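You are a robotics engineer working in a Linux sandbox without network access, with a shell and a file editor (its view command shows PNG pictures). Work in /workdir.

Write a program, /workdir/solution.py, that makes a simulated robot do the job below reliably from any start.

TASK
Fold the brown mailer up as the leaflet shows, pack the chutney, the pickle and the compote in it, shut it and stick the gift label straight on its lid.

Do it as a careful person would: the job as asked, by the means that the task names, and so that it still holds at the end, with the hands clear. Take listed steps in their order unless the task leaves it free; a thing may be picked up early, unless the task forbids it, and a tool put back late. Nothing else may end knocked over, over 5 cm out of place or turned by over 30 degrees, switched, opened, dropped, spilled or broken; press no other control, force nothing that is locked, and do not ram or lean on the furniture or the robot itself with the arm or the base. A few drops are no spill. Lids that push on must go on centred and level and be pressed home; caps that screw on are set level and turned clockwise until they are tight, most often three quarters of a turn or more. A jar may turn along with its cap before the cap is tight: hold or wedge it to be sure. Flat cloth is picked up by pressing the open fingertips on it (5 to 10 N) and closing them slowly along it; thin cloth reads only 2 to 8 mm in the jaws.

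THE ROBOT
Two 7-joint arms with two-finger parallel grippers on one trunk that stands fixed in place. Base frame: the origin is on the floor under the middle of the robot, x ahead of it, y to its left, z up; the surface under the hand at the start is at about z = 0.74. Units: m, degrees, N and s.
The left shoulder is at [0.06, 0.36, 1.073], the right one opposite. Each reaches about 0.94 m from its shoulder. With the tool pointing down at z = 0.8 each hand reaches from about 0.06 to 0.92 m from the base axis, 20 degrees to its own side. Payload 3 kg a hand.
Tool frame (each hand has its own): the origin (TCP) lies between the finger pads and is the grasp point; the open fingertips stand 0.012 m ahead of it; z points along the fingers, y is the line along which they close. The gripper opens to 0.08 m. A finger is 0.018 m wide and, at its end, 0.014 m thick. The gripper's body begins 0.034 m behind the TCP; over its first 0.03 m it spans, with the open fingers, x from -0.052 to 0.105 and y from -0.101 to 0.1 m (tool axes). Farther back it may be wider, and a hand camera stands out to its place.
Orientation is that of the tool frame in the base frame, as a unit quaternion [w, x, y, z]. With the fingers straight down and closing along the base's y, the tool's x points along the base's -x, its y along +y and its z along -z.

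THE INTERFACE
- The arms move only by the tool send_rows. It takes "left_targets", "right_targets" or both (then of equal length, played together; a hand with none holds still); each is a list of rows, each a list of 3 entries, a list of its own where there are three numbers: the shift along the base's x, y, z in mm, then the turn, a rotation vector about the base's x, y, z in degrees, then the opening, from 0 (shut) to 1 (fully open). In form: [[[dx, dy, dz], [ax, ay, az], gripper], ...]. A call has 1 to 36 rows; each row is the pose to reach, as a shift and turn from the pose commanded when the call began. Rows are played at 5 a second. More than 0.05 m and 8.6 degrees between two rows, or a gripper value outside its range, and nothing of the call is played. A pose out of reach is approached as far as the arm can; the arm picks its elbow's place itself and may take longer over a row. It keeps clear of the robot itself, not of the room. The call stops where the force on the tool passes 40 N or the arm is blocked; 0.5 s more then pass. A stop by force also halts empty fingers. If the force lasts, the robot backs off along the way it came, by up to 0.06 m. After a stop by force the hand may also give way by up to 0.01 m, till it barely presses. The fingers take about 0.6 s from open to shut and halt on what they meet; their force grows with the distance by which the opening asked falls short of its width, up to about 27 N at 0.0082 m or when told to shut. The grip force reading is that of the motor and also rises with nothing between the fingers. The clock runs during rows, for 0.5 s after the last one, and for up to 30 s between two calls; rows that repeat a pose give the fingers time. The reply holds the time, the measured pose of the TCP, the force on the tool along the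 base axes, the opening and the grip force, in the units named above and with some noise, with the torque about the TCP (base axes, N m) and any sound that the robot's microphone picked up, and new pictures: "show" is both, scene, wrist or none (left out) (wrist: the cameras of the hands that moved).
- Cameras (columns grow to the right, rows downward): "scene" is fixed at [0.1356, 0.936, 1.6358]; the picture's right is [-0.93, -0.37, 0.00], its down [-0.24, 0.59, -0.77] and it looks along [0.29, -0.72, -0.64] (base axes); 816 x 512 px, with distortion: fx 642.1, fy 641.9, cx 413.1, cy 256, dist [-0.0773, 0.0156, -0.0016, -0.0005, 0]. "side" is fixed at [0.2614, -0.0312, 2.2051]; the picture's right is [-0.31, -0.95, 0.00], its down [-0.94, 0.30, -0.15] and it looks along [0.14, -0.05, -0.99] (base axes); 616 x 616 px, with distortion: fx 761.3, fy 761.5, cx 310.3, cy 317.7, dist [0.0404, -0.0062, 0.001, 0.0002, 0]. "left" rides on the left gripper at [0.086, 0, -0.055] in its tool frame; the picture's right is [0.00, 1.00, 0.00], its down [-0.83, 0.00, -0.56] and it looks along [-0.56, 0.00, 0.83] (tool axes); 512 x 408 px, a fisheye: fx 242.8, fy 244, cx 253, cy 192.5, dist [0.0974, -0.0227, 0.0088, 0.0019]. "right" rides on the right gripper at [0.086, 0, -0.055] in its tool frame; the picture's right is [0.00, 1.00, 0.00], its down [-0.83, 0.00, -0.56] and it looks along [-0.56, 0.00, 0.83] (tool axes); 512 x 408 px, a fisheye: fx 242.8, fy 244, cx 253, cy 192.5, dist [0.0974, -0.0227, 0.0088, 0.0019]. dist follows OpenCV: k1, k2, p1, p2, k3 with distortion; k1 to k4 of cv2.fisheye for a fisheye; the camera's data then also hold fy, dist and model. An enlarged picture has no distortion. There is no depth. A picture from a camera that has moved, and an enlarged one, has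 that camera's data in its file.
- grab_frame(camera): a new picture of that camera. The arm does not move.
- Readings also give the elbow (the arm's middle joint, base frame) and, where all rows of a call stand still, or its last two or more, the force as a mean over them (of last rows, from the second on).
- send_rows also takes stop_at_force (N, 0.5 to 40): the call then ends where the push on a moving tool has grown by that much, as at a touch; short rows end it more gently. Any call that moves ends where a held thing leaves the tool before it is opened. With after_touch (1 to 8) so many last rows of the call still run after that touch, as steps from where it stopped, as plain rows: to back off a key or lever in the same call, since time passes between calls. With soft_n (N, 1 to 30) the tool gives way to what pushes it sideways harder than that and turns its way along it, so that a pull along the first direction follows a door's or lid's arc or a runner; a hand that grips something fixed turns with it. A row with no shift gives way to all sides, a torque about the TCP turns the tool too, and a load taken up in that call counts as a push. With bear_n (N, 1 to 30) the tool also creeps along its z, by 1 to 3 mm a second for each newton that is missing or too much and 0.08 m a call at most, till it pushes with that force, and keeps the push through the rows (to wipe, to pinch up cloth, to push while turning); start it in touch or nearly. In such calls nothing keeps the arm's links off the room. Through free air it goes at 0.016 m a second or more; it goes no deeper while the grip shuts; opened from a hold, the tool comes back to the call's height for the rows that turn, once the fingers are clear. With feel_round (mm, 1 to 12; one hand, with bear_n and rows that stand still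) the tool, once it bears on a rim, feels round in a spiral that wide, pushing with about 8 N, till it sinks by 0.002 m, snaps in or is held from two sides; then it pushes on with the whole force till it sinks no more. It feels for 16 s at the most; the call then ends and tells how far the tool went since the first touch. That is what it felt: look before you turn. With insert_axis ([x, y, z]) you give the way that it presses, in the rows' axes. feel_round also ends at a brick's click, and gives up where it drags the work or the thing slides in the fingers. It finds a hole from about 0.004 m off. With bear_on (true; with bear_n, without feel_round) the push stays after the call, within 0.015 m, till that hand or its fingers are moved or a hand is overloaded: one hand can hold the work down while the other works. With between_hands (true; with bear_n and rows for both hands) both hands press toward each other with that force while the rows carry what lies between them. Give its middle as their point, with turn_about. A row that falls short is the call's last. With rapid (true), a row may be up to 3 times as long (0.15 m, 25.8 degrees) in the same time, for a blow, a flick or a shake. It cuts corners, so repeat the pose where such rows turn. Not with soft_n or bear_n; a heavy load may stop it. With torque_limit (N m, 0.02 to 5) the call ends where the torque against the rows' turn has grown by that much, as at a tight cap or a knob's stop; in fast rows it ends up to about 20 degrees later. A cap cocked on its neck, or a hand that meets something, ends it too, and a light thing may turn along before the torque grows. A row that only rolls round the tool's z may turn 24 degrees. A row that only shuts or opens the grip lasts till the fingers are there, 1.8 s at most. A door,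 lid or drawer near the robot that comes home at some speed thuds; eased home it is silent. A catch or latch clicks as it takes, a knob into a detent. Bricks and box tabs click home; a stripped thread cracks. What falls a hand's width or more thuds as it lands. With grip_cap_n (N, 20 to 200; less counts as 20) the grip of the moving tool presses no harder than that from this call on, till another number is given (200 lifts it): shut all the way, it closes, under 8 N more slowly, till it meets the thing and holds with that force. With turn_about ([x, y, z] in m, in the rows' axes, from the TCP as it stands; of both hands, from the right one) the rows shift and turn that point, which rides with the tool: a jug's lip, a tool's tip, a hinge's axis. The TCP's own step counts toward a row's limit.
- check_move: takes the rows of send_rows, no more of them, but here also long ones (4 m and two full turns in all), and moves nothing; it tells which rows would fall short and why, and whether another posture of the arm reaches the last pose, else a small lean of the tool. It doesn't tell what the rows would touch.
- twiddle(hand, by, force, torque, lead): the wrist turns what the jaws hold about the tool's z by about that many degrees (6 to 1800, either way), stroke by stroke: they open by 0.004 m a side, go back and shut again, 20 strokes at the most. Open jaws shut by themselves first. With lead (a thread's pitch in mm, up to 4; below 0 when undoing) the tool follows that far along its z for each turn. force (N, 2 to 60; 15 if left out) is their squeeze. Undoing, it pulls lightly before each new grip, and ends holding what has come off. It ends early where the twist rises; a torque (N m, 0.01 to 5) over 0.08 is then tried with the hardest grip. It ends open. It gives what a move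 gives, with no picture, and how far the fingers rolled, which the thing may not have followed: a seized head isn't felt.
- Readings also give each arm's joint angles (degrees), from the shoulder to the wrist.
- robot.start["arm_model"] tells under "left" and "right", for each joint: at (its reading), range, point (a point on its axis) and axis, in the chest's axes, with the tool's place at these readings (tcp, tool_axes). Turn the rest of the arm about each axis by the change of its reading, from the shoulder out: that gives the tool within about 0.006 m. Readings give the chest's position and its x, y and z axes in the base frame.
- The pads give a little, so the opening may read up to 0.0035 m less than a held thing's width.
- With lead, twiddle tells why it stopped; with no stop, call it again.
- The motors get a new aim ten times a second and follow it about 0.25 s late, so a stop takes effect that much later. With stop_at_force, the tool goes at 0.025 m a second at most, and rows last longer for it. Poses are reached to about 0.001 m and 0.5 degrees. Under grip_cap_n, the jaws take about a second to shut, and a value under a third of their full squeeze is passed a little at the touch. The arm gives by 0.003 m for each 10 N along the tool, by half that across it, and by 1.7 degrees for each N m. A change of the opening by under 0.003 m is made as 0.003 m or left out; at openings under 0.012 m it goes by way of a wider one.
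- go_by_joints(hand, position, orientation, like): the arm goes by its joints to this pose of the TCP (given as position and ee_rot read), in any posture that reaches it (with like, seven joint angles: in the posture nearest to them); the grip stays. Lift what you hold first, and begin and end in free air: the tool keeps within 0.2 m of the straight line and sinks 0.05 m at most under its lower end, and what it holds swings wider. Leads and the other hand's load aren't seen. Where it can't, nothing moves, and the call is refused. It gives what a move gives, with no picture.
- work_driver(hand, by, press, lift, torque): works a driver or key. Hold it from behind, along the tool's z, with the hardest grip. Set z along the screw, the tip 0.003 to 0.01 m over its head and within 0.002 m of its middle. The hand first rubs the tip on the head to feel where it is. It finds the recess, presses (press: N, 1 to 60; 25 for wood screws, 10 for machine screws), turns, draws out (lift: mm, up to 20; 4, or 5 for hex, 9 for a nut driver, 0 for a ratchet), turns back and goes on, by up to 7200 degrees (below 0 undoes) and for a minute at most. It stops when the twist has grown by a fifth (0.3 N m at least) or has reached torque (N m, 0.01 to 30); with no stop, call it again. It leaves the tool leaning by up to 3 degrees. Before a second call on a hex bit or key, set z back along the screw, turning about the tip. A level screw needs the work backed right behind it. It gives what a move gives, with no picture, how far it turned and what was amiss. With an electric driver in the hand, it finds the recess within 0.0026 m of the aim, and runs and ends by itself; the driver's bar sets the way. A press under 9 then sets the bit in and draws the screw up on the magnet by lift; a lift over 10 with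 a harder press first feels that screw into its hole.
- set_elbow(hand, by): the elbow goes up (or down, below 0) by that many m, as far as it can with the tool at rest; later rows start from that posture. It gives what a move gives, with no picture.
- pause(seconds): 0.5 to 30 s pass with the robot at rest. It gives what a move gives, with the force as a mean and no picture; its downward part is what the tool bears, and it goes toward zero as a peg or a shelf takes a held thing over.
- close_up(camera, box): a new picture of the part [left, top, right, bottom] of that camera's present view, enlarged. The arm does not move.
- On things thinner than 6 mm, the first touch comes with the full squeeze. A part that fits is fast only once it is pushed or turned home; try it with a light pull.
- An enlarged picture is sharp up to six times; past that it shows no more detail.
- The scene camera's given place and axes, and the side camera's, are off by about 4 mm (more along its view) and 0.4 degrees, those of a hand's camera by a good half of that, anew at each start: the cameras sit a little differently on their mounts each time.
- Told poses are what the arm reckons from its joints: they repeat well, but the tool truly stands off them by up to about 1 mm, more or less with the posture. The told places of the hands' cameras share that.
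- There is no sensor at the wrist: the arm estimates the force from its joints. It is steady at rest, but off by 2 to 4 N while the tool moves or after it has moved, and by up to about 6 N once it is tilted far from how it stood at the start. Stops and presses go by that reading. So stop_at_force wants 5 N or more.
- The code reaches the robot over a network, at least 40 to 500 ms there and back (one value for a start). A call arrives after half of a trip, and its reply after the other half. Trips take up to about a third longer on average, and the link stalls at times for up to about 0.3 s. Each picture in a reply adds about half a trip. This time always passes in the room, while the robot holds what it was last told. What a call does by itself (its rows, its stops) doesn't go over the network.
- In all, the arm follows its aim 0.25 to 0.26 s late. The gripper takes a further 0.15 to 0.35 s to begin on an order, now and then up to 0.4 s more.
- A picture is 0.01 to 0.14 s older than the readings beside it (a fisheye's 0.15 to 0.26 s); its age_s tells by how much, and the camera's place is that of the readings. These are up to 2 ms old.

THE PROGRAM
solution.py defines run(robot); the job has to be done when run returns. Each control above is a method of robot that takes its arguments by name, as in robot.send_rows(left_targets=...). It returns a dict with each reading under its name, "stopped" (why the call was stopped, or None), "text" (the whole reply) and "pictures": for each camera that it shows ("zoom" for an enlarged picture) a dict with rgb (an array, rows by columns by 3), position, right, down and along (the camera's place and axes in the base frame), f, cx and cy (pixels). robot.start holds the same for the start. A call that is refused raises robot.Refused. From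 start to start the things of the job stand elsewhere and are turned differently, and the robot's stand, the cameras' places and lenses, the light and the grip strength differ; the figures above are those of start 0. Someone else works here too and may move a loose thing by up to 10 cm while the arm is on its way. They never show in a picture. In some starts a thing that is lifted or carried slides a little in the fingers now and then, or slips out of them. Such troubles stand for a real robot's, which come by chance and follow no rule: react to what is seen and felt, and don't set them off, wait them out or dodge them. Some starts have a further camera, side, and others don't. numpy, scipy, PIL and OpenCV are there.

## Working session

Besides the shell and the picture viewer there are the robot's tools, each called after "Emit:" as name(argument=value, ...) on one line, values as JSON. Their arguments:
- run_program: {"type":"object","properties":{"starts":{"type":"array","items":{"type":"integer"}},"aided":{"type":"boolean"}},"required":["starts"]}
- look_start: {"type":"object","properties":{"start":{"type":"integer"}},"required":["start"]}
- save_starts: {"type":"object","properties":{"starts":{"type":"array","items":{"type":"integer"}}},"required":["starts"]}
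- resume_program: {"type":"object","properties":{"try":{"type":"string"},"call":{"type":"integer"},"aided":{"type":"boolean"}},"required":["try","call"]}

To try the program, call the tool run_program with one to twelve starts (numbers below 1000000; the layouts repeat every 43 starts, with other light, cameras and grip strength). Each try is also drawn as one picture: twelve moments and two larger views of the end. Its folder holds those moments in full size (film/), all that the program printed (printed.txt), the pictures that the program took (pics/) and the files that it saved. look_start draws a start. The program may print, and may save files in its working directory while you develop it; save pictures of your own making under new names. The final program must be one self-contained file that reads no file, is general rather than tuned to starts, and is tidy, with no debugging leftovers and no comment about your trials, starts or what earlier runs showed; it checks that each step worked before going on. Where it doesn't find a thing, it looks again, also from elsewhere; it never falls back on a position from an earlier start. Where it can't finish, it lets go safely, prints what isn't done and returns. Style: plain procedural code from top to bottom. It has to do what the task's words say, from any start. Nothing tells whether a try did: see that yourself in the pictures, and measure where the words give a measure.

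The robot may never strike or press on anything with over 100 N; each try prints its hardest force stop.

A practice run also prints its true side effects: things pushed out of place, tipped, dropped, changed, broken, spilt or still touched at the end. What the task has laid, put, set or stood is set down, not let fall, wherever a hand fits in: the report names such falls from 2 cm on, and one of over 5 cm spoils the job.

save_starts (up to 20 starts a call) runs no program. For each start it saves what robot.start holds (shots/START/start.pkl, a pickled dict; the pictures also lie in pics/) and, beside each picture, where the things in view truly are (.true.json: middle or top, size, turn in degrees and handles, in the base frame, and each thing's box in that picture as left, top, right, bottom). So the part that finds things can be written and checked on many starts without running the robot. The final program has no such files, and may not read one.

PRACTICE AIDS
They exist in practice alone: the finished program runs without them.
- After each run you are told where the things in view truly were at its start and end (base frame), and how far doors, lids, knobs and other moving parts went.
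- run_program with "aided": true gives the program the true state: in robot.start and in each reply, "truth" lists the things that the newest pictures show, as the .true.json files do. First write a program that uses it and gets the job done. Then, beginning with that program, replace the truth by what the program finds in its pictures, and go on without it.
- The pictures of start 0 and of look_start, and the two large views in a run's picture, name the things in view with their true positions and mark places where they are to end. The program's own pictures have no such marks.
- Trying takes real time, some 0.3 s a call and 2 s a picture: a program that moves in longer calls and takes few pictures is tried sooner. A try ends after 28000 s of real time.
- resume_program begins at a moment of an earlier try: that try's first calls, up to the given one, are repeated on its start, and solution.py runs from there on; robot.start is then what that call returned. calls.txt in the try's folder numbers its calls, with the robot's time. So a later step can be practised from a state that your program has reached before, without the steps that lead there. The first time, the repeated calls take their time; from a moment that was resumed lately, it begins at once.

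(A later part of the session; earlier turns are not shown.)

Emit:
run_program(starts=[0,5,25,9,23,39,20,17,14,40,3,28], aided=true)

```text
start 0: the program ran to its end; ended at 686 s after 341 calls; force stops 2, the hardest at 40 N; side effects: none; picture: runs/098_start0/film.png
truly, at the start (base frame, m): brown mailer middle [0.431, -0.148, 0.741], turned -110.0 degrees; chutney middle [0.441, 0.29, 0.762], turned -128.0 degrees; brown mailer inside top [0.435, -0.149, 0.743], turned -110.0 degrees; pickle middle [0.624, 0.074, 0.762], turned 168.0 degrees; compote middle [0.386, 0.162, 0.762], turned -153.0 degrees; gift label middle [0.458, -0.481, 0.815], turned -94.0 degrees; brown mailer right lid wing middle [0.577, -0.333, 0.741], turned to 0.0 degrees (shut 90.0, open 0.0); brown mailer lid middle [0.619, -0.217, 0.741], turned to -0.0 degrees (shut 90.0, open 0.0); brown mailer right back ear middle [0.478, -0.309, 0.741], turned to 0.0 degrees (shut 90.0, open 0.0); brown mailer left inner wall middle [0.506, 0.057, 0.741], turned to 0.0 degrees (shut 90.0, open 0.0); brown mailer back wall middle [0.526, -0.183, 0.741], turned to -0.0 degrees (shut 90.0, open 0.0); brown mailer left wall top middle [0.493, 0.022, 0.741], turned to 0.0 degrees (shut 90.0, open 0.0); brown mailer tuck flap middle [0.709, -0.25, 0.741], turned to -0.0 degrees (shut 90.0, open 0.0); label feeder middle [0.484, -0.483, 0.777], turned -94.0 degrees; brown mailer left outer wall middle [0.48, -0.013, 0.741], turned to 0.0 degrees (shut 90.0, open 0.0); brown mailer right outer wall middle [0.381, -0.282, 0.741], turned to 0.0 degrees (shut 90.0, open 0.0)
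truly, at the end (base frame, m): brown mailer middle [0.471, 0.006, 0.741], turned -101.0 degrees; chutney middle [0.538, 0.411, 0.762], turned -128.0 degrees; brown mailer inside top [0.474, 0.005, 0.743], turned -101.0 degrees; pickle middle [0.627, 0.44, 0.762], turned -177.0 degrees; compote middle [0.613, 0.35, 0.762], turned -153.0 degrees; gift label middle [0.458, -0.481, 0.815], turned -94.0 degrees; brown mailer left inner wall middle [0.493, 0.127, 0.815], turned to 68.5 degrees (shut 90.0, open 0.0); brown mailer right back ear middle [0.517, -0.12, 0.785], turned to 70.4 degrees (shut 90.0, open 0.0); brown mailer right lid wing middle [0.605, -0.145, 0.839], turned to 1.3 degrees (shut 90.0, open 0.0); brown mailer left wall top middle [0.499, 0.157, 0.797], turned to 37.0 degrees (shut 90.0, open 0.0); brown mailer left front ear middle [0.428, 0.121, 0.786], turned to 89.6 degrees (shut 90.0, open 0.0); brown mailer right front ear middle [0.386, -0.095, 0.785], turned to 71.5 degrees (shut 90.0, open 0.0); brown mailer left outer wall middle [0.495, 0.135, 0.768], turned to 48.5 degrees (shut 90.0, open 0.0); brown mailer right outer wall middle [0.444, -0.135, 0.742], turned to 0.1 degrees (shut 90.0, open 0.0); brown mailer right inner wall middle [0.431, -0.206, 0.754], turned to 21.6 degrees (shut 90.0, open 0.0); brown mailer right wall top middle [0.437, -0.172, 0.742], turned to 0.2 degrees (shut 90.0, open 0.0)
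truly, parts that move: brown mailer right lid wing turns from 90 (shut) to 0 (open) degrees: 0 at the start, -0.4 to 3.7 on the way, 1.3 at the end; brown mailer lid turns from 90 (shut) to 0 (open) degrees: -0 at the start, -1.2 to -0 on the way, -1.1 at the end; brown mailer right back ear turns from 90 (shut) to 0 (open) degrees: 0 at the start, 0 to 172 on the way, 70.4 at the end; brown mailer left inner wall turns from 90 (shut) to 0 (open) degrees: 0 at the start, 0 to 140.1 on the way, 68.5 at the end; brown mailer back wall turns from 90 (shut) to 0 (open) degrees: -0 at the start, -0 to 92 on the way, 57 at the end; brown mailer left wall top turns from 90 (shut) to 0 (open) degrees: 0 at the start, -0.4 to 69.9 on the way, 37 at the end; brown mailer tuck flap turns from 90 (shut) to 0 (open) degrees: -0 at the start, -0 to -0 on the way, -0 at the end; brown mailer left outer wall turns from 90 (shut) to 0 (open) degrees: 0 at the start, 0 to 90.4 on the way, 48.5 at the end
FAILED in fold_left RuntimeError('the left wall does not latch')

start 5: the program ran to its end; ended at 766 s after 321 calls; force stops 0; side effects: none; picture: runs/098_start5/film.png
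truly, at the start (base frame, m): brown mailer middle [0.416, -0.031, 0.741], turned -98.0 degrees; chutney middle [0.6, 0.178, 0.762], turned -58.0 degrees; brown mailer inside top [0.419, -0.032, 0.743], turned -98.0 degrees; pickle middle [0.714, 0.156, 0.762], turned 87.0 degrees; compote middle [0.379, 0.396, 0.762], turned -85.0 degrees; gift label middle [0.602, -0.409, 0.815], turned -122.0 degrees; brown mailer left inner wall middle [0.444, 0.185, 0.741], turned to 0.0 degrees (shut 90.0, open 0.0); brown mailer right back ear middle [0.497, -0.178, 0.741], turned to 0.0 degrees (shut 90.0, open 0.0); brown mailer left wall top middle [0.439, 0.148, 0.741], turned to 0.0 degrees (shut 90.0, open 0.0); brown mailer right outer wall middle [0.397, -0.173, 0.741], turned to 0.0 degrees (shut 90.0, open 0.0); brown mailer back wall middle [0.516, -0.044, 0.741], turned to -0.0 degrees (shut 90.0, open 0.0); brown mailer right lid wing middle [0.599, -0.179, 0.741], turned to 0.0 degrees (shut 90.0, open 0.0); brown mailer right wall top middle [0.392, -0.21, 0.741], turned to 0.0 degrees (shut 90.0, open 0.0); brown mailer left outer wall middle [0.434, 0.111, 0.741], turned to 0.0 degrees (shut 90.0, open 0.0); brown mailer lid middle [0.614, -0.057, 0.741], turned to -0.0 degrees (shut 90.0, open 0.0); brown mailer right inner wall middle [0.387, -0.247, 0.741], turned to 0.0 degrees (shut 90.0, open 0.0)
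truly, at the end (base frame, m): brown mailer middle [0.457, 0.052, 0.741], turned -102.0 degrees; chutney middle [0.533, 0.461, 0.762], turned -58.0 degrees; brown mailer inside top [0.461, 0.052, 0.743], turned -102.0 degrees; pickle middle [0.624, 0.491, 0.762], turned 102.0 degrees; compote middle [0.608, 0.4, 0.762], turned -84.0 degrees; gift label middle [0.602, -0.409, 0.815], turned -122.0 degrees; brown mailer left inner wall middle [0.483, 0.174, 0.815], turned to 68.7 degrees (shut 90.0, open 0.0); brown mailer right back ear middle [0.501, -0.074, 0.785], turned to 71.0 degrees (shut 90.0, open 0.0); brown mailer right lid wing middle [0.588, -0.1, 0.84], turned to 1.4 degrees (shut 90.0, open 0.0); brown mailer left wall top middle [0.489, 0.204, 0.797], turned to 36.9 degrees (shut 90.0, open 0.0); brown mailer left front ear middle [0.417, 0.168, 0.786], turned to 89.6 degrees (shut 90.0, open 0.0); brown mailer right front ear middle [0.371, -0.046, 0.785], turned to 72.8 degrees (shut 90.0, open 0.0); brown mailer right outer wall middle [0.428, -0.088, 0.742], turned to 0.0 degrees (shut 90.0, open 0.0); brown mailer left outer wall middle [0.484, 0.181, 0.767], turned to 48.3 degrees (shut 90.0, open 0.0); brown mailer right inner wall middle [0.413, -0.158, 0.755], turned to 23.3 degrees (shut 90.0, open 0.0); brown mailer right wall top middle [0.42, -0.125, 0.742], turned to 0.3 degrees (shut 90.0, open 0.0)
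truly, parts that move: brown mailer left inner wall turns from 90 (shut) to 0 (open) degrees: 0 at the start, 0 to 140.3 on the way, 68.7 at the end; brown mailer right back ear turns from 90 (shut) to 0 (open) degrees: 0 at the start, 0 to 172 on the way, 71 at the end; brown mailer left wall top turns from 90 (shut) to 0 (open) degrees: 0 at the start, -0.3 to 70.4 on the way, 36.9 at the end; brown mailer right outer wall turns from 90 (shut) to 0 (open) degrees: 0 at the start, 0 to 0.7 on the way, 0 at the end; brown mailer back wall turns from 90 (shut) to 0 (open) degrees: -0 at the start, -0 to 92 on the way, 57.5 at the end; brown mailer right lid wing turns from 90 (shut) to 0 (open) degrees: 0 at the start, -0.6 to 6.7 on the way, 1.4 at the end; brown mailer right wall top turns from 90 (shut) to 0 (open) degrees: 0 at the start, -0.2 to 0.5 on the way, 0.3 at the end; brown mailer left outer wall turns from 90 (shut) to 0 (open) degrees: 0 at the start, 0 to 90.4 on the way, 48.3 at the end
FAILED in fold_left RuntimeError('the left wall does not latch')

start 25: the program ran to its end; ended at 638 s after 353 calls; force stops 0; side effects: none; picture: runs/098_start25/film.png
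truly, at the start (base frame, m): brown mailer middle [0.44, -0.019, 0.741], turned -121.0 degrees; chutney middle [0.509, 0.255, 0.762], turned -123.0 degrees; brown mailer inside top [0.443, -0.021, 0.743], turned -121.0 degrees; pickle middle [0.701, 0.192, 0.762], turned 170.0 degrees; compote middle [0.409, 0.283, 0.762], turned -3.0 degrees; gift label middle [0.558, -0.47, 0.815], turned -71.0 degrees; brown mailer left inner wall middle [0.552, 0.168, 0.741], turned to 0.0 degrees (shut 90.0, open 0.0); brown mailer left wall top middle [0.533, 0.136, 0.741], turned to 0.0 degrees (shut 90.0, open 0.0); brown mailer left outer wall middle [0.514, 0.103, 0.741], turned to 0.0 degrees (shut 90.0, open 0.0); brown mailer left front ear middle [0.424, 0.148, 0.741], turned to -0.0 degrees (shut 90.0, open 0.0); brown mailer tuck flap middle [0.694, -0.172, 0.741], turned to -0.0 degrees (shut 90.0, open 0.0); brown mailer right lid wing middle [0.549, -0.228, 0.741], turned to 0.0 degrees (shut 90.0, open 0.0); brown mailer lid middle [0.612, -0.122, 0.741], turned to -0.0 degrees (shut 90.0, open 0.0); brown mailer left back ear middle [0.595, 0.045, 0.741], turned to 0.0 degrees (shut 90.0, open 0.0); leaflet middle [0.937, -0.203, 0.873], turned -86.0 degrees; label feeder middle [0.582, -0.462, 0.777], turned -71.0 degrees
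truly, at the end (base frame, m): brown mailer middle [0.468, 0.016, 0.742], turned -101.0 degrees; chutney middle [0.545, 0.421, 0.762], turned -123.0 degrees; brown mailer inside top [0.472, 0.015, 0.743], turned -101.0 degrees; pickle middle [0.634, 0.45, 0.762], turned -174.0 degrees; compote middle [0.62, 0.36, 0.762], turned -3.0 degrees; gift label middle [0.558, -0.47, 0.815], turned -71.0 degrees; brown mailer left inner wall middle [0.492, 0.137, 0.815], turned to 68.2 degrees (shut 90.0, open 0.0); brown mailer right back ear middle [0.513, -0.11, 0.785], turned to 70.4 degrees (shut 90.0, open 0.0); brown mailer right lid wing middle [0.6, -0.135, 0.84], turned to -3.2 degrees (shut 90.0, open 0.0); brown mailer left front ear middle [0.427, 0.131, 0.786], turned to 89.6 degrees (shut 90.0, open 0.0); brown mailer right front ear middle [0.383, -0.084, 0.785], turned to 70.7 degrees (shut 90.0, open 0.0); brown mailer left outer wall middle [0.494, 0.145, 0.768], turned to 48.8 degrees (shut 90.0, open 0.0); brown mailer right outer wall middle [0.441, -0.124, 0.742], turned to 0.0 degrees (shut 90.0, open 0.0); brown mailer right inner wall middle [0.427, -0.195, 0.755], turned to 22.8 degrees (shut 90.0, open 0.0); brown mailer right wall top middle [0.434, -0.161, 0.742], turned to 0.5 degrees (shut 90.0, open 0.0); brown mailer left back ear middle [0.554, 0.107, 0.786], turned to 89.3 degrees (shut 90.0, open 0.0)
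truly, parts that move: brown mailer left inner wall turns from 90 (shut) to 0 (open) degrees: 0 at the start, 0 to 140.6 on the way, 68.2 at the end; brown mailer left wall top turns from 90 (shut) to 0 (open) degrees: 0 at the start, -0.4 to 70.4 on the way, 37.2 at the end; brown mailer left outer wall turns from 90 (shut) to 0 (open) degrees: 0 at the start, 0 to 90.4 on the way, 48.8 at the end; brown mailer left front ear turns from 90 (shut) to 0 (open) degrees: -0 at the start, -0 to 172 on the way, 89.6 at the end; brown mailer tuck flap turns from 90 (shut) to 0 (open) degrees: -0 at the start, -0 to -0 on the way, -0 at the end; brown mailer right lid wing turns from 90 (shut) to 0 (open) degrees: 0 at the start, -7.1 to 0.4 on the way, -3.2 at the end; brown mailer lid turns from 90 (shut) to 0 (open) degrees: -0 at the start, -1 to -0 on the way, -0.9 at the end; brown mailer left back ear turns from 90 (shut) to 0 (open) degrees: 0 at the start, 0 to 172 on the way, 89.3 at the end
FAILED in fold_left RuntimeError('the left wall does not latch')

start 9: the program ran to its end; ended at 1035 s after 597 calls; force stops 0; side effects: none; picture: runs/098_start9/film.png
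truly, at the start (base frame, m): brown mailer middle [0.377, -0.046, 0.741], turned -75.0 degrees; chutney middle [0.461, 0.264, 0.762], turned -159.0 degrees; brown mailer inside top [0.381, -0.045, 0.743], turned -75.0 degrees; pickle middle [0.499, 0.395, 0.762], turned -155.0 degrees; compote middle [0.719, 0.133, 0.762], turned -116.0 degrees; gift label middle [0.633, -0.328, 0.815], turned -101.0 degrees; brown mailer right lid wing middle [0.603, -0.113, 0.741], turned to 0.0 degrees (shut 90.0, open 0.0); brown mailer right back ear middle [0.508, -0.151, 0.741], turned to 0.0 degrees (shut 90.0, open 0.0); label feeder middle [0.659, -0.332, 0.777], turned -101.0 degrees; brown mailer lid middle [0.571, 0.005, 0.741], turned to -0.0 degrees (shut 90.0, open 0.0); leaflet middle [0.892, -0.126, 0.873], turned -94.0 degrees; brown mailer tuck flap middle [0.663, 0.03, 0.741], turned to -0.0 degrees (shut 90.0, open 0.0); brown mailer back wall middle [0.475, -0.02, 0.741], turned to -0.0 degrees (shut 90.0, open 0.0); brown mailer left lid wing middle [0.541, 0.124, 0.741], turned to 0.0 degrees (shut 90.0, open 0.0); brown mailer left back ear middle [0.439, 0.11, 0.741], turned to 0.0 degrees (shut 90.0, open 0.0); brown mailer right outer wall middle [0.413, -0.184, 0.741], turned to 0.0 degrees (shut 90.0, open 0.0)
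truly, at the end (base frame, m): brown mailer middle [0.464, 0.02, 0.741], turned -91.0 degrees; gift label middle [0.465, -0.001, 0.81], turned -91.0 degrees; brown mailer lid middle [0.465, 0.02, 0.808], turned to 91.5 degrees (shut 90.0, open 0.0); brown mailer back wall middle [0.53, 0.019, 0.776], turned to 90.6 degrees (shut 90.0, open 0.0); brown mailer right wall top middle [0.462, -0.085, 0.811], turned to 85.9 degrees (shut 90.0, open 0.0); brown mailer left wall top middle [0.466, 0.125, 0.811], turned to 87.4 degrees (shut 90.0, open 0.0); brown mailer right lid wing middle [0.463, -0.073, 0.782], turned to 98.6 degrees (shut 90.0, open 0.0); brown mailer left lid wing middle [0.466, 0.115, 0.782], turned to 93.8 degrees (shut 90.0, open 0.0); brown mailer tuck flap middle [0.4, 0.021, 0.775], turned to 88.1 degrees (shut 90.0, open 0.0); brown mailer front wall middle [0.397, 0.021, 0.776], turned to 89.4 degrees (shut 90.0, open 0.0); brown mailer right inner wall middle [0.462, -0.081, 0.777], turned to 93.4 degrees (shut 90.0, open 0.0); brown mailer left inner wall middle [0.466, 0.122, 0.777], turned to 92.0 degrees (shut 90.0, open 0.0); brown mailer right outer wall middle [0.461, -0.088, 0.776], turned to 89.6 degrees (shut 90.0, open 0.0); brown mailer left outer wall middle [0.466, 0.129, 0.776], turned to 89.6 degrees (shut 90.0, open 0.0); brown mailer right front ear middle [0.425, -0.084, 0.775], turned to 89.6 degrees (shut 90.0, open 0.0); brown mailer left front ear middle [0.429, 0.126, 0.775], turned to 89.6 degrees (shut 90.0, open 0.0)
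truly, parts that move: brown mailer right lid wing turns from 90 (shut) to 0 (open) degrees: 0 at the start, -3.9 to 172 on the way, 98.6 at the end; brown mailer right back ear turns from 90 (shut) to 0 (open) degrees: 0 at the start, 0 to 172 on the way, 89.6 at the end; brown mailer lid turns from 90 (shut) to 0 (open) degrees: -0 at the start, -1.1 to 91.5 on the way, 91.5 at the end; brown mailer tuck flap turns from 90 (shut) to 0 (open) degrees: -0 at the start, -0.6 to 117.3 on the way, 88.1 at the end; brown mailer back wall turns from 90 (shut) to 0 (open) degrees: -0 at the start, -0 to 92 on the way, 90.6 at the end; brown mailer left lid wing turns from 90 (shut) to 0 (open) degrees: 0 at the start, -2.8 to 172 on the way, 93.8 at the end; brown mailer left back ear turns from 90 (shut) to 0 (open) degrees: 0 at the start, 0 to 172 on the way, 89.6 at the end; brown mailer right outer wall turns from 90 (shut) to 0 (open) degrees: 0 at the start, 0 to 90.4 on the way, 89.6 at the end
DONE

start 23: the program ran to its end; ended at 776 s after 323 calls; force stops 0; side effects: none; picture: runs/098_start23/film.png
truly, at the start (base frame, m): brown mailer middle [0.462, -0.092, 0.741], turned -101.0 degrees; chutney middle [0.485, 0.23, 0.762], turned -102.0 degrees; brown mailer inside top [0.466, -0.092, 0.743], turned -101.0 degrees; pickle middle [0.677, 0.186, 0.762], turned 172.0 degrees; compote middle [0.386, 0.281, 0.762], turned -58.0 degrees; gift label middle [0.693, -0.358, 0.815], turned -122.0 degrees; label feeder middle [0.715, -0.372, 0.777], turned -122.0 degrees; brown mailer right lid wing middle [0.637, -0.25, 0.741], turned to 0.0 degrees (shut 90.0, open 0.0); brown mailer right back ear middle [0.534, -0.243, 0.741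], turned to 0.0 degrees (shut 90.0, open 0.0); brown mailer left inner wall middle [0.502, 0.123, 0.741], turned to 0.0 degrees (shut 90.0, open 0.0); brown mailer lid middle [0.659, -0.129, 0.741], turned to -0.0 degrees (shut 90.0, open 0.0); brown mailer left wall top middle [0.495, 0.086, 0.741], turned to 0.0 degrees (shut 90.0, open 0.0); brown mailer right wall top middle [0.428, -0.269, 0.741], turned to 0.0 degrees (shut 90.0, open 0.0); brown mailer right inner wall middle [0.421, -0.306, 0.741], turned to 0.0 degrees (shut 90.0, open 0.0); brown mailer right outer wall middle [0.435, -0.232, 0.741], turned to 0.0 degrees (shut 90.0, open 0.0); brown mailer back wall middle [0.561, -0.111, 0.741], turned to -0.0 degrees (shut 90.0, open 0.0)
truly, at the end (base frame, m): brown mailer middle [0.468, -0.001, 0.741], turned -102.0 degrees; chutney middle [0.538, 0.41, 0.762], turned -102.0 degrees; brown mailer inside top [0.472, -0.002, 0.743], turned -102.0 degrees; pickle middle [0.628, 0.439, 0.762], turned -157.0 degrees; compote middle [0.613, 0.35, 0.762], turned -58.0 degrees; gift label middle [0.693, -0.358, 0.815], turned -122.0 degrees; brown mailer left inner wall middle [0.493, 0.121, 0.815], turned to 68.8 degrees (shut 90.0, open 0.0); brown mailer right back ear middle [0.512, -0.127, 0.785], turned to 70.7 degrees (shut 90.0, open 0.0); brown mailer right lid wing middle [0.599, -0.153, 0.84], turned to 1.4 degrees (shut 90.0, open 0.0); brown mailer left wall top middle [0.499, 0.15, 0.797], turned to 36.8 degrees (shut 90.0, open 0.0); brown mailer left front ear middle [0.428, 0.115, 0.786], turned to 89.6 degrees (shut 90.0, open 0.0); brown mailer right front ear middle [0.382, -0.1, 0.785], turned to 72.4 degrees (shut 90.0, open 0.0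); brown mailer right outer wall middle [0.439, -0.141, 0.742], turned to 0.0 degrees (shut 90.0, open 0.0); brown mailer left outer wall middle [0.495, 0.128, 0.767], turned to 48.4 degrees (shut 90.0, open 0.0); brown mailer right inner wall middle [0.425, -0.212, 0.754], turned to 21.7 degrees (shut 90.0, open 0.0); brown mailer right wall top middle [0.432, -0.178, 0.742], turned to 0.3 degrees (shut 90.0, open 0.0)
truly, parts that move: brown mailer right lid wing turns from 90 (shut) to 0 (open) degrees: 0 at the start, -2.8 to 5.5 on the way, 1.4 at the end; brown mailer right back ear turns from 90 (shut) to 0 (open) degrees: 0 at the start, 0 to 172 on the way, 70.7 at the end; brown mailer left inner wall turns from 90 (shut) to 0 (open) degrees: 0 at the start, 0 to 140.2 on the way, 68.8 at the end; brown mailer lid turns from 90 (shut) to 0 (open) degrees: -0 at the start, -1.1 to -0 on the way, -1 at the end; brown mailer left wall top turns from 90 (shut) to 0 (open) degrees: 0 at the start, -0.4 to 69.9 on the way, 36.8 at the end; brown mailer right wall top turns from 90 (shut) to 0 (open) degrees: 0 at the start, -0.3 to 0.5 on the way, 0.3 at the end; brown mailer right inner wall turns from 90 (shut) to 0 (open) degrees: 0 at the start, 0 to 22.1 on the way, 21.7 at the end; brown mailer right outer wall turns from 90 (shut) to 0 (open) degrees: 0 at the start, 0 to 0.6 on the way, 0 at the end
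FAILED in fold_left RuntimeError('the left wall does not latch')

start 39: the program ran to its end; ended at 951 s after 547 calls; force stops 4, the hardest at 40 N; side effects: none; picture: runs/098_start39/film.png
truly, at the start (base frame, m): brown mailer middle [0.375, 0.004, 0.741], turned -86.0 degrees; chutney middle [0.351, 0.335, 0.762], turned -130.0 degrees; brown mailer inside top [0.379, 0.004, 0.743], turned -86.0 degrees; pickle middle [0.497, 0.372, 0.762], turned 150.0 degrees; compote middle [0.583, 0.249, 0.762], turned -122.0 degrees; gift label middle [0.6, -0.307, 0.815], turned -51.0 degrees; brown mailer right lid wing middle [0.585, -0.105, 0.741], turned to 0.0 degrees (shut 90.0, open 0.0); label feeder middle [0.62, -0.291, 0.777], turned -51.0 degrees; brown mailer right back ear middle [0.484, -0.124, 0.741], turned to 0.0 degrees (shut 90.0, open 0.0); brown mailer lid middle [0.575, 0.018, 0.741], turned to -0.0 degrees (shut 90.0, open 0.0); brown mailer tuck flap middle [0.671, 0.024, 0.741], turned to -0.0 degrees (shut 90.0, open 0.0); leaflet middle [0.874, 0.004, 0.873], turned -91.0 degrees; brown mailer left inner wall middle [0.361, 0.222, 0.741], turned to 0.0 degrees (shut 90.0, open 0.0); brown mailer left back ear middle [0.466, 0.146, 0.741], turned to 0.0 degrees (shut 90.0, open 0.0); brown mailer back wall middle [0.476, 0.011, 0.741], turned to -0.0 degrees (shut 90.0, open 0.0); brown mailer left lid wing middle [0.568, 0.14, 0.741], turned to 0.0 degrees (shut 90.0, open 0.0)
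truly, at the end (base frame, m): gift label middle [0.452, 0.009, 0.81], turned -90.0 degrees; brown mailer lid middle [0.453, 0.029, 0.808], turned to 91.5 degrees (shut 90.0, open 0.0); brown mailer back wall middle [0.518, 0.029, 0.776], turned to 90.6 degrees (shut 90.0, open 0.0); brown mailer right wall top middle [0.452, -0.076, 0.811], turned to 86.7 degrees (shut 90.0, open 0.0); brown mailer left wall top middle [0.452, 0.134, 0.811], turned to 85.7 degrees (shut 90.0, open 0.0); brown mailer left lid wing middle [0.453, 0.124, 0.782], turned to 94.7 degrees (shut 90.0, open 0.0); brown mailer right lid wing middle [0.452, -0.068, 0.782], turned to 89.2 degrees (shut 90.0, open 0.0); brown mailer tuck flap middle [0.388, 0.029, 0.775], turned to 88.1 degrees (shut 90.0, open 0.0); brown mailer front wall middle [0.385, 0.029, 0.776], turned to 89.4 degrees (shut 90.0, open 0.0); brown mailer right inner wall middle [0.452, -0.072, 0.777], turned to 92.7 degrees (shut 90.0, open 0.0); brown mailer left inner wall middle [0.452, 0.13, 0.777], turned to 93.7 degrees (shut 90.0, open 0.0); brown mailer right outer wall middle [0.452, -0.08, 0.776], turned to 89.6 degrees (shut 90.0, open 0.0); brown mailer left outer wall middle [0.452, 0.137, 0.776], turned to 89.6 degrees (shut 90.0, open 0.0); brown mailer right front ear middle [0.415, -0.076, 0.775], turned to 89.6 degrees (shut 90.0, open 0.0); brown mailer left front ear middle [0.415, 0.134, 0.775], turned to 89.6 degrees (shut 90.0, open 0.0); label feeder middle [0.62, -0.291, 0.777], turned -51.0 degrees
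truly, parts that move: brown mailer right lid wing turns from 90 (shut) to 0 (open) degrees: 0 at the start, -8.9 to 172 on the way, 89.2 at the end; brown mailer right back ear turns from 90 (shut) to 0 (open) degrees: 0 at the start, 0 to 172 on the way, 89.6 at the end; brown mailer lid turns from 90 (shut) to 0 (open) degrees: -0 at the start, -1 to 91.5 on the way, 91.5 at the end; brown mailer tuck flap turns from 90 (shut) to 0 (open) degrees: -0 at the start, -0.3 to 117.3 on the way, 88.1 at the end; brown mailer left inner wall turns from 90 (shut) to 0 (open) degrees: 0 at the start, 0 to 140.5 on the way, 93.7 at the end; brown mailer left back ear turns from 90 (shut) to 0 (open) degrees: 0 at the start, 0 to 172 on the way, 89.6 at the end; brown mailer back wall turns from 90 (shut) to 0 (open) degrees: -0 at the start, -0 to 92 on the way, 90.6 at the end; brown mailer left lid wing turns from 90 (shut) to 0 (open) degrees: 0 at the start, -2.8 to 172 on the way, 94.7 at the end
DONE

start 20: the program ran to its end; ended at 376 s after 248 calls; force stops 0; side effects: none; picture: runs/098_start20/film.png
truly, at the start (base frame, m): brown mailer middle [0.396, 0.033, 0.741], turned -91.0 degrees; chutney middle [0.334, 0.341, 0.762], turned 143.0 degrees; brown mailer inside top [0.4, 0.033, 0.743], turned -91.0 degrees; pickle middle [0.546, 0.314, 0.762], turned -163.0 degrees; compote middle [0.637, 0.379, 0.762], turned -118.0 degrees; gift label middle [0.5, -0.28, 0.815], turned -82.0 degrees; brown mailer tuck flap middle [0.692, 0.03, 0.741], turned to -0.0 degrees (shut 90.0, open 0.0); brown mailer right lid wing middle [0.596, -0.092, 0.741], turned to 0.0 degrees (shut 90.0, open 0.0); brown mailer lid middle [0.596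, 0.031, 0.741], turned to 0.0 degrees (shut 90.0, open 0.0); brown mailer back wall middle [0.497, 0.032, 0.741], turned to -0.0 degrees (shut 90.0, open 0.0); brown mailer right back ear middle [0.494, -0.103, 0.741], turned to 0.0 degrees (shut 90.0, open 0.0); leaflet middle [0.883, 0.132, 0.873], turned -81.0 degrees; brown mailer left inner wall middle [0.398, 0.251, 0.741], turned to 0.0 degrees (shut 90.0, open 0.0); brown mailer left lid wing middle [0.599, 0.154, 0.741], turned to 0.0 degrees (shut 90.0, open 0.0); brown mailer left wall top middle [0.398, 0.214, 0.741], turned to 0.0 degrees (shut 90.0, open 0.0); label feeder middle [0.526, -0.276, 0.777], turned -82.0 degrees
truly, at the end (base frame, m): brown mailer middle [0.438, 0.186, 0.742], turned -77.0 degrees; chutney middle [0.494, 0.591, 0.762], turned 143.0 degrees; brown mailer inside top [0.441, 0.187, 0.743], turned -77.0 degrees; pickle middle [0.584, 0.621, 0.762], turned -148.0 degrees; compote middle [0.57, 0.531, 0.762], turned -118.0 degrees; gift label middle [0.5, -0.28, 0.815], turned -82.0 degrees; brown mailer right front ear middle [0.391, 0.058, 0.785], turned to 71.1 degrees (shut 90.0, open 0.0); brown mailer right inner wall middle [0.485, -0.024, 0.755], turned to 22.4 degrees (shut 90.0, open 0.0); brown mailer right outer wall middle [0.469, 0.047, 0.742], turned to 0.0 degrees (shut 90.0, open 0.0); brown mailer right back ear middle [0.531, 0.1, 0.786], turned to 90.7 degrees (shut 90.0, open 0.0); brown mailer right wall top middle [0.477, 0.01, 0.742], turned to 0.5 degrees (shut 90.0, open 0.0); brown mailer front wall middle [0.347, 0.166, 0.763], turned to 39.8 degrees (shut 90.0, open 0.0); brown mailer right lid wing middle [0.63, 0.103, 0.829], turned to -1.0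 degrees (shut 90.0, open 0.0); brown mailer back wall middle [0.528, 0.207, 0.764], turned to 40.6 degrees (shut 90.0, open 0.0); brown mailer lid middle [0.602, 0.223, 0.829], turned to -0.3 degrees (shut 90.0, open 0.0); brown mailer left inner wall middle [0.39, 0.397, 0.755], turned to 22.5 degrees (shut 90.0, open 0.0)
truly, parts that move: brown mailer tuck flap turns from 90 (shut) to 0 (open) degrees: -0 at the start, -0 to -0 on the way, -0 at the end; brown mailer right lid wing turns from 90 (shut) to 0 (open) degrees: 0 at the start, -3.8 to 0.4 on the way, -1 at the end; brown mailer lid turns from 90 (shut) to 0 (open) degrees: 0 at the start, -0.3 to 0 on the way, -0.3 at the end; brown mailer back wall turns from 90 (shut) to 0 (open) degrees: -0 at the start, -0 to 91.8 on the way, 40.6 at the end; brown mailer right back ear turns from 90 (shut) to 0 (open) degrees: 0 at the start, 0 to 172 on the way, 90.7 at the end; brown mailer left inner wall turns from 90 (shut) to 0 (open) degrees: 0 at the start, 0 to 22.6 on the way, 22.5 at the end; brown mailer left lid wing turns from 90 (shut) to 0 (open) degrees: 0 at the start, -1.5 to 0.8 on the way, -1.5 at the end; brown mailer left wall top turns from 90 (shut) to 0 (open) degrees: 0 at the start, -0.3 to 0.5 on the way, 0.4 at the end
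FAILED in stand_walls RuntimeError('the front and back walls do not stay up')

start 17: the program ran to its end; ended at 609 s after 314 calls; force stops 0; side effects: none; picture: runs/098_start17/film.png
truly, at the start (base frame, m): brown mailer middle [0.394, 0.037, 0.741], turned -83.0 degrees; chutney middle [0.452, 0.383, 0.762], turned -177.0 degrees; brown mailer inside top [0.398, 0.037, 0.743], turned -83.0 degrees; pickle middle [0.338, 0.344, 0.762], turned 4.0 degrees; compote middle [0.619, 0.35, 0.762], turned 72.0 degrees; gift label middle [0.649, -0.197, 0.815], turned -56.0 degrees; brown mailer back wall middle [0.494, 0.05, 0.741], turned to -0.0 degrees (shut 90.0, open 0.0); brown mailer right back ear middle [0.51, -0.085, 0.741], turned to 0.0 degrees (shut 90.0, open 0.0); brown mailer right outer wall middle [0.412, -0.105, 0.741], turned to 0.0 degrees (shut 90.0, open 0.0); brown mailer lid middle [0.593, 0.062, 0.741], turned to -0.0 degrees (shut 90.0, open 0.0); brown mailer right lid wing middle [0.609, -0.06, 0.741], turned to 0.0 degrees (shut 90.0, open 0.0); brown mailer right wall top middle [0.417, -0.143, 0.741], turned to 0.0 degrees (shut 90.0, open 0.0); brown mailer right inner wall middle [0.421, -0.18, 0.741], turned to 0.0 degrees (shut 90.0, open 0.0); brown mailer left back ear middle [0.476, 0.183, 0.741], turned to 0.0 degrees (shut 90.0, open 0.0); brown mailer front wall middle [0.294, 0.024, 0.741], turned to 0.0 degrees (shut 90.0, open 0.0); brown mailer right front ear middle [0.312, -0.11, 0.741], turned to -0.0 degrees (shut 90.0, open 0.0)
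truly, at the end (base frame, m): brown mailer middle [0.455, 0.113, 0.742], turned -101.0 degrees; chutney middle [0.534, 0.52, 0.762], turned -177.0 degrees; brown mailer inside top [0.459, 0.112, 0.743], turned -101.0 degrees; pickle middle [0.625, 0.55, 0.762], turned 19.0 degrees; compote middle [0.609, 0.46, 0.762], turned 72.0 degrees; gift label middle [0.649, -0.197, 0.815], turned -56.0 degrees; brown mailer left inner wall middle [0.479, 0.234, 0.815], turned to 68.4 degrees (shut 90.0, open 0.0); brown mailer right back ear middle [0.499, -0.013, 0.785], turned to 70.7 degrees (shut 90.0, open 0.0); brown mailer right lid wing middle [0.587, -0.039, 0.84], turned to -4.1 degrees (shut 90.0, open 0.0); brown mailer left wall top middle [0.484, 0.263, 0.797], turned to 37.0 degrees (shut 90.0, open 0.0); brown mailer left front ear middle [0.414, 0.228, 0.786], turned to 89.6 degrees (shut 90.0, open 0.0); brown mailer right front ear middle [0.37, 0.012, 0.785], turned to 70.9 degrees (shut 90.0, open 0.0); brown mailer left outer wall middle [0.48, 0.241, 0.768], turned to 49.0 degrees (shut 90.0, open 0.0); brown mailer right outer wall middle [0.427, -0.028, 0.742], turned to 0.0 degrees (shut 90.0, open 0.0); brown mailer right inner wall middle [0.413, -0.099, 0.756], turned to 24.0 degrees (shut 90.0, open 0.0); brown mailer right wall top middle [0.42, -0.065, 0.742], turned to 0.4 degrees (shut 90.0, open 0.0)
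truly, parts that move: brown mailer back wall turns from 90 (shut) to 0 (open) degrees: -0 at the start, -0 to 92 on the way, 49.8 at the end; brown mailer right back ear turns from 90 (shut) to 0 (open) degrees: 0 at the start, 0 to 172 on the way, 70.7 at the end; brown mailer right outer wall turns from 90 (shut) to 0 (open) degrees: 0 at the start, 0 to 0.3 on the way, 0 at the end; brown mailer lid turns from 90 (shut) to 0 (open) degrees: -0 at the start, -0.7 to -0 on the way, -0.5 at the end; brown mailer right lid wing turns from 90 (shut) to 0 (open) degrees: 0 at the start, -8.5 to 0.5 on the way, -4.1 at the end; brown mailer right wall top turns from 90 (shut) to 0 (open) degrees: 0 at the start, -0.2 to 0.5 on the way, 0.4 at the end; brown mailer right inner wall turns from 90 (shut) to 0 (open) degrees: 0 at the start, 0 to 24.2 on the way, 24 at the end; brown mailer left back ear turns from 90 (shut) to 0 (open) degrees: 0 at the start, 0 to 172 on the way, 89.3 at the end
FAILED in fold_left RuntimeError('the left wall does not latch')

start 14: the program ran to its end; ended at 958 s after 555 calls; force stops 2, the hardest at 40 N; side effects: none; picture: runs/098_start14/film.png
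truly, at the start (base frame, m): brown mailer middle [0.409, 0.019, 0.741], turned -72.0 degrees; chutney middle [0.639, 0.266, 0.762], turned 114.0 degrees; brown mailer inside top [0.413, 0.02, 0.743], turned -72.0 degrees; pickle middle [0.476, 0.35, 0.762], turned 97.0 degrees; compote middle [0.356, 0.326, 0.762], turned -179.0 degrees; gift label middle [0.509, -0.304, 0.815], turned -124.0 degrees; brown mailer left back ear middle [0.463, 0.178, 0.741], turned to 0.0 degrees (shut 90.0, open 0.0); brown mailer left inner wall middle [0.343, 0.227, 0.741], turned to 0.0 degrees (shut 90.0, open 0.0); brown mailer left wall top middle [0.354, 0.191, 0.741], turned to 0.0 degrees (shut 90.0, open 0.0); brown mailer right outer wall middle [0.453, -0.117, 0.741], turned to 0.0 degrees (shut 90.0, open 0.0); brown mailer left lid wing middle [0.564, 0.198, 0.741], turned to 0.0 degrees (shut 90.0, open 0.0); brown mailer right front ear middle [0.356, -0.14, 0.741], turned to -0.0 degrees (shut 90.0, open 0.0); brown mailer left outer wall middle [0.366, 0.155, 0.741], turned to 0.0 degrees (shut 90.0, open 0.0); brown mailer front wall middle [0.313, -0.012, 0.741], turned to 0.0 degrees (shut 90.0, open 0.0); brown mailer right wall top middle [0.465, -0.153, 0.741], turned to 0.0 degrees (shut 90.0, open 0.0); brown mailer right back ear middle [0.546, -0.079, 0.741], turned to 0.0 degrees (shut 90.0, open 0.0)
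truly, at the end (base frame, m): brown mailer middle [0.454, 0.075, 0.741], turned -94.0 degrees; gift label middle [0.457, 0.053, 0.81], turned -94.0 degrees; brown mailer lid middle [0.455, 0.075, 0.808], turned to 91.5 degrees (shut 90.0, open 0.0); brown mailer right wall top middle [0.447, -0.03, 0.811], turned to 77.6 degrees (shut 90.0, open 0.0); brown mailer back wall middle [0.52, 0.071, 0.776], turned to 90.6 degrees (shut 90.0, open 0.0); brown mailer left wall top middle [0.461, 0.18, 0.811], turned to 87.2 degrees (shut 90.0, open 0.0); brown mailer right lid wing middle [0.449, -0.02, 0.782], turned to 94.5 degrees (shut 90.0, open 0.0); brown mailer left lid wing middle [0.462, 0.17, 0.782], turned to 94.7 degrees (shut 90.0, open 0.0); brown mailer tuck flap middle [0.391, 0.079, 0.775], turned to 88.1 degrees (shut 90.0, open 0.0); brown mailer front wall middle [0.388, 0.08, 0.776], turned to 89.4 degrees (shut 90.0, open 0.0); brown mailer right inner wall middle [0.448, -0.026, 0.778], turned to 101.7 degrees (shut 90.0, open 0.0); brown mailer left inner wall middle [0.461, 0.176, 0.777], turned to 92.2 degrees (shut 90.0, open 0.0); brown mailer right outer wall middle [0.447, -0.033, 0.776], turned to 89.7 degrees (shut 90.0, open 0.0); brown mailer left outer wall middle [0.462, 0.183, 0.776], turned to 89.6 degrees (shut 90.0, open 0.0); brown mailer right front ear middle [0.411, -0.027, 0.775], turned to 89.6 degrees (shut 90.0, open 0.0); brown mailer left front ear middle [0.425, 0.182, 0.775], turned to 89.6 degrees (shut 90.0, open 0.0)
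truly, parts that move: brown mailer left back ear turns from 90 (shut) to 0 (open) degrees: 0 at the start, 0 to 172 on the way, 89.6 at the end; brown mailer left inner wall turns from 90 (shut) to 0 (open) degrees: 0 at the start, -0.1 to 141.2 on the way, 92.2 at the end; brown mailer left wall top turns from 90 (shut) to 0 (open) degrees: 0 at the start, -0.1 to 89 on the way, 87.2 at the end; brown mailer right outer wall turns from 90 (shut) to 0 (open) degrees: 0 at the start, -0.2 to 90.4 on the way, 89.7 at the end; brown mailer left lid wing turns from 90 (shut) to 0 (open) degrees: 0 at the start, -2.9 to 172 on the way, 94.7 at the end; brown mailer right front ear turns from 90 (shut) to 0 (open) degrees: -0 at the start, -0 to 172 on the way, 89.6 at the end; brown mailer left outer wall turns from 90 (shut) to 0 (open) degrees: 0 at the start, -0.2 to 90.4 on the way, 89.6 at the end; brown mailer front wall turns from 90 (shut) to 0 (open) degrees: 0 at the start, 0 to 89.7 on the way, 89.4 at the end
DONE

start 40: the program ran to its end; ended at 410 s after 248 calls; force stops 2, the hardest at 46 N; side effects: none; picture: runs/098_start40/film.png
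truly, at the start (base frame, m): brown mailer middle [0.464, -0.079, 0.741], turned -70.0 degrees; chutney middle [0.343, 0.246, 0.762], turned -74.0 degrees; brown mailer inside top [0.467, -0.077, 0.743], turned -70.0 degrees; pickle middle [0.569, 0.244, 0.762], turned -76.0 degrees; compote middle [0.428, 0.229, 0.762], turned -105.0 degrees; gift label middle [0.516, -0.438, 0.815], turned -111.0 degrees; brown mailer left lid wing middle [0.611, 0.106, 0.741], turned to 0.0 degrees (shut 90.0, open 0.0); brown mailer left back ear middle [0.511, 0.082, 0.741], turned to 0.0 degrees (shut 90.0, open 0.0); label feeder middle [0.541, -0.447, 0.777], turned -111.0 degrees; brown mailer right inner wall middle [0.538, -0.284, 0.741], turned to 0.0 degrees (shut 90.0, open 0.0); brown mailer right wall top middle [0.525, -0.249, 0.741], turned to 0.0 degrees (shut 90.0, open 0.0); brown mailer left inner wall middle [0.389, 0.126, 0.741], turned to 0.0 degrees (shut 90.0, open 0.0); brown mailer right back ear middle [0.603, -0.172, 0.741], turned to 0.0 degrees (shut 90.0, open 0.0); brown mailer right outer wall middle [0.512, -0.213, 0.741], turned to 0.0 degrees (shut 90.0, open 0.0); brown mailer left wall top middle [0.402, 0.091, 0.741], turned to 0.0 degrees (shut 90.0, open 0.0); brown mailer left outer wall middle [0.415, 0.056, 0.741], turned to 0.0 degrees (shut 90.0, open 0.0)
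truly, at the end (base frame, m): brown mailer middle [0.454, 0.036, 0.741], turned -81.0 degrees; chutney middle [0.52, 0.44, 0.762], turned -74.0 degrees; brown mailer inside top [0.458, 0.037, 0.743], turned -81.0 degrees; pickle middle [0.611, 0.47, 0.762], turned -61.0 degrees; compote middle [0.596, 0.38, 0.762], turned -105.0 degrees; gift label middle [0.516, -0.438, 0.815], turned -111.0 degrees; brown mailer right front ear middle [0.399, -0.088, 0.785], turned to 71.9 degrees (shut 90.0, open 0.0); brown mailer right back ear middle [0.542, -0.066, 0.785], turned to 72.6 degrees (shut 90.0, open 0.0); brown mailer right inner wall middle [0.487, -0.176, 0.756], turned to 24.5 degrees (shut 90.0, open 0.0); brown mailer right outer wall middle [0.476, -0.105, 0.742], turned to 0.0 degrees (shut 90.0, open 0.0); brown mailer right wall top middle [0.482, -0.143, 0.742], turned to 0.4 degrees (shut 90.0, open 0.0); brown mailer right lid wing middle [0.637, -0.06, 0.833], turned to -0.8 degrees (shut 90.0, open 0.0); brown mailer front wall middle [0.363, 0.022, 0.764], turned to 41.0 degrees (shut 90.0, open 0.0); brown mailer back wall middle [0.545, 0.05, 0.765], turned to 43.2 degrees (shut 90.0, open 0.0); brown mailer lid middle [0.617, 0.061, 0.833], turned to -0.7 degrees (shut 90.0, open 0.0); brown mailer left inner wall middle [0.422, 0.248, 0.756], turned to 24.9 degrees (shut 90.0, open 0.0)
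truly, parts that move: brown mailer left lid wing turns from 90 (shut) to 0 (open) degrees: 0 at the start, 0 to 1 on the way, 0.3 at the end; brown mailer left back ear turns from 90 (shut) to 0 (open) degrees: 0 at the start, 0 to 172 on the way, 85 at the end; brown mailer right inner wall turns from 90 (shut) to 0 (open) degrees: 0 at the start, 0 to 24.6 on the way, 24.5 at the end; brown mailer right wall top turns from 90 (shut) to 0 (open) degrees: 0 at the start, -0.2 to 0.4 on the way, 0.4 at the end; brown mailer left inner wall turns from 90 (shut) to 0 (open) degrees: 0 at the start, 0 to 25.1 on the way, 24.9 at the end; brown mailer right back ear turns from 90 (shut) to 0 (open) degrees: 0 at the start, 0 to 172 on the way, 72.6 at the end; brown mailer right outer wall turns from 90 (shut) to 0 (open) degrees: 0 at the start, 0 to 0.5 on the way, 0 at the end; brown mailer left wall top turns from 90 (shut) to 0 (open) degrees: 0 at the start, -0.2 to 0.5 on the way, 0.4 at the end
FAILED in stand_walls RuntimeError('the front and back walls do not stay up')

start 3: the program ran to its end; ended at 691 s after 337 calls; force stops 1, the hardest at 40 N; side effects: none; picture: runs/098_start3/film.png
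truly, at the start (base frame, m): brown mailer middle [0.506, -0.067, 0.741], turned -56.0 degrees; chutney middle [0.628, 0.22, 0.762], turned -14.0 degrees; brown mailer inside top [0.51, -0.065, 0.743], turned -56.0 degrees; pickle middle [0.466, 0.347, 0.762], turned 111.0 degrees; compote middle [0.797, 0.183, 0.762], turned -123.0 degrees; gift label middle [0.698, -0.33, 0.815], turned -81.0 degrees; brown mailer right outer wall middle [0.587, -0.186, 0.741], turned to 0.0 degrees (shut 90.0, open 0.0); brown mailer right front ear middle [0.5, -0.235, 0.741], turned to -0.0 degrees (shut 90.0, open 0.0); brown mailer right wall top middle [0.608, -0.217, 0.741], turned to 0.0 degrees (shut 90.0, open 0.0); brown mailer front wall middle [0.423, -0.124, 0.741], turned to 0.0 degrees (shut 90.0, open 0.0); brown mailer right back ear middle [0.665, -0.123, 0.741], turned to 0.0 degrees (shut 90.0, open 0.0); brown mailer left lid wing middle [0.604, 0.148, 0.741], turned to 0.0 degrees (shut 90.0, open 0.0); brown mailer left back ear middle [0.513, 0.101, 0.741], turned to 0.0 degrees (shut 90.0, open 0.0); brown mailer back wall middle [0.59, -0.01, 0.741], turned to -0.0 degrees (shut 90.0, open 0.0); brown mailer right inner wall middle [0.629, -0.248, 0.741], turned to 0.0 degrees (shut 90.0, open 0.0); brown mailer left inner wall middle [0.384, 0.113, 0.741], turned to 0.0 degrees (shut 90.0, open 0.0)
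truly, at the end (base frame, m): brown mailer middle [0.476, 0.009, 0.742], turned -100.0 degrees; chutney middle [0.544, 0.42, 0.762], turned -14.0 degrees; brown mailer inside top [0.48, 0.008, 0.743], turned -100.0 degrees; pickle middle [0.635, 0.45, 0.762], turned 126.0 degrees; compote middle [0.619, 0.36, 0.762], turned -123.0 degrees; gift label middle [0.698, -0.33, 0.815], turned -81.0 degrees; brown mailer left inner wall middle [0.498, 0.131, 0.815], turned to 68.3 degrees (shut 90.0, open 0.0); brown mailer right back ear middle [0.523, -0.116, 0.785], turned to 70.9 degrees (shut 90.0, open 0.0); brown mailer right lid wing middle [0.611, -0.141, 0.839], turned to -2.2 degrees (shut 90.0, open 0.0); brown mailer left front ear middle [0.433, 0.124, 0.786], turned to 89.5 degrees (shut 90.0, open 0.0); brown mailer right front ear middle [0.392, -0.092, 0.785], turned to 71.4 degrees (shut 90.0, open 0.0); brown mailer left outer wall middle [0.499, 0.138, 0.767], turned to 48.5 degrees (shut 90.0, open 0.0); brown mailer right outer wall middle [0.45, -0.132, 0.741], turned to -0.0 degrees (shut 90.0, open 0.0); brown mailer right inner wall middle [0.437, -0.203, 0.755], turned to 23.1 degrees (shut 90.0, open 0.0); brown mailer right wall top middle [0.443, -0.169, 0.742], turned to 0.5 degrees (shut 90.0, open 0.0); brown mailer left back ear middle [0.561, 0.1, 0.786], turned to 89.3 degrees (shut 90.0, open 0.0)
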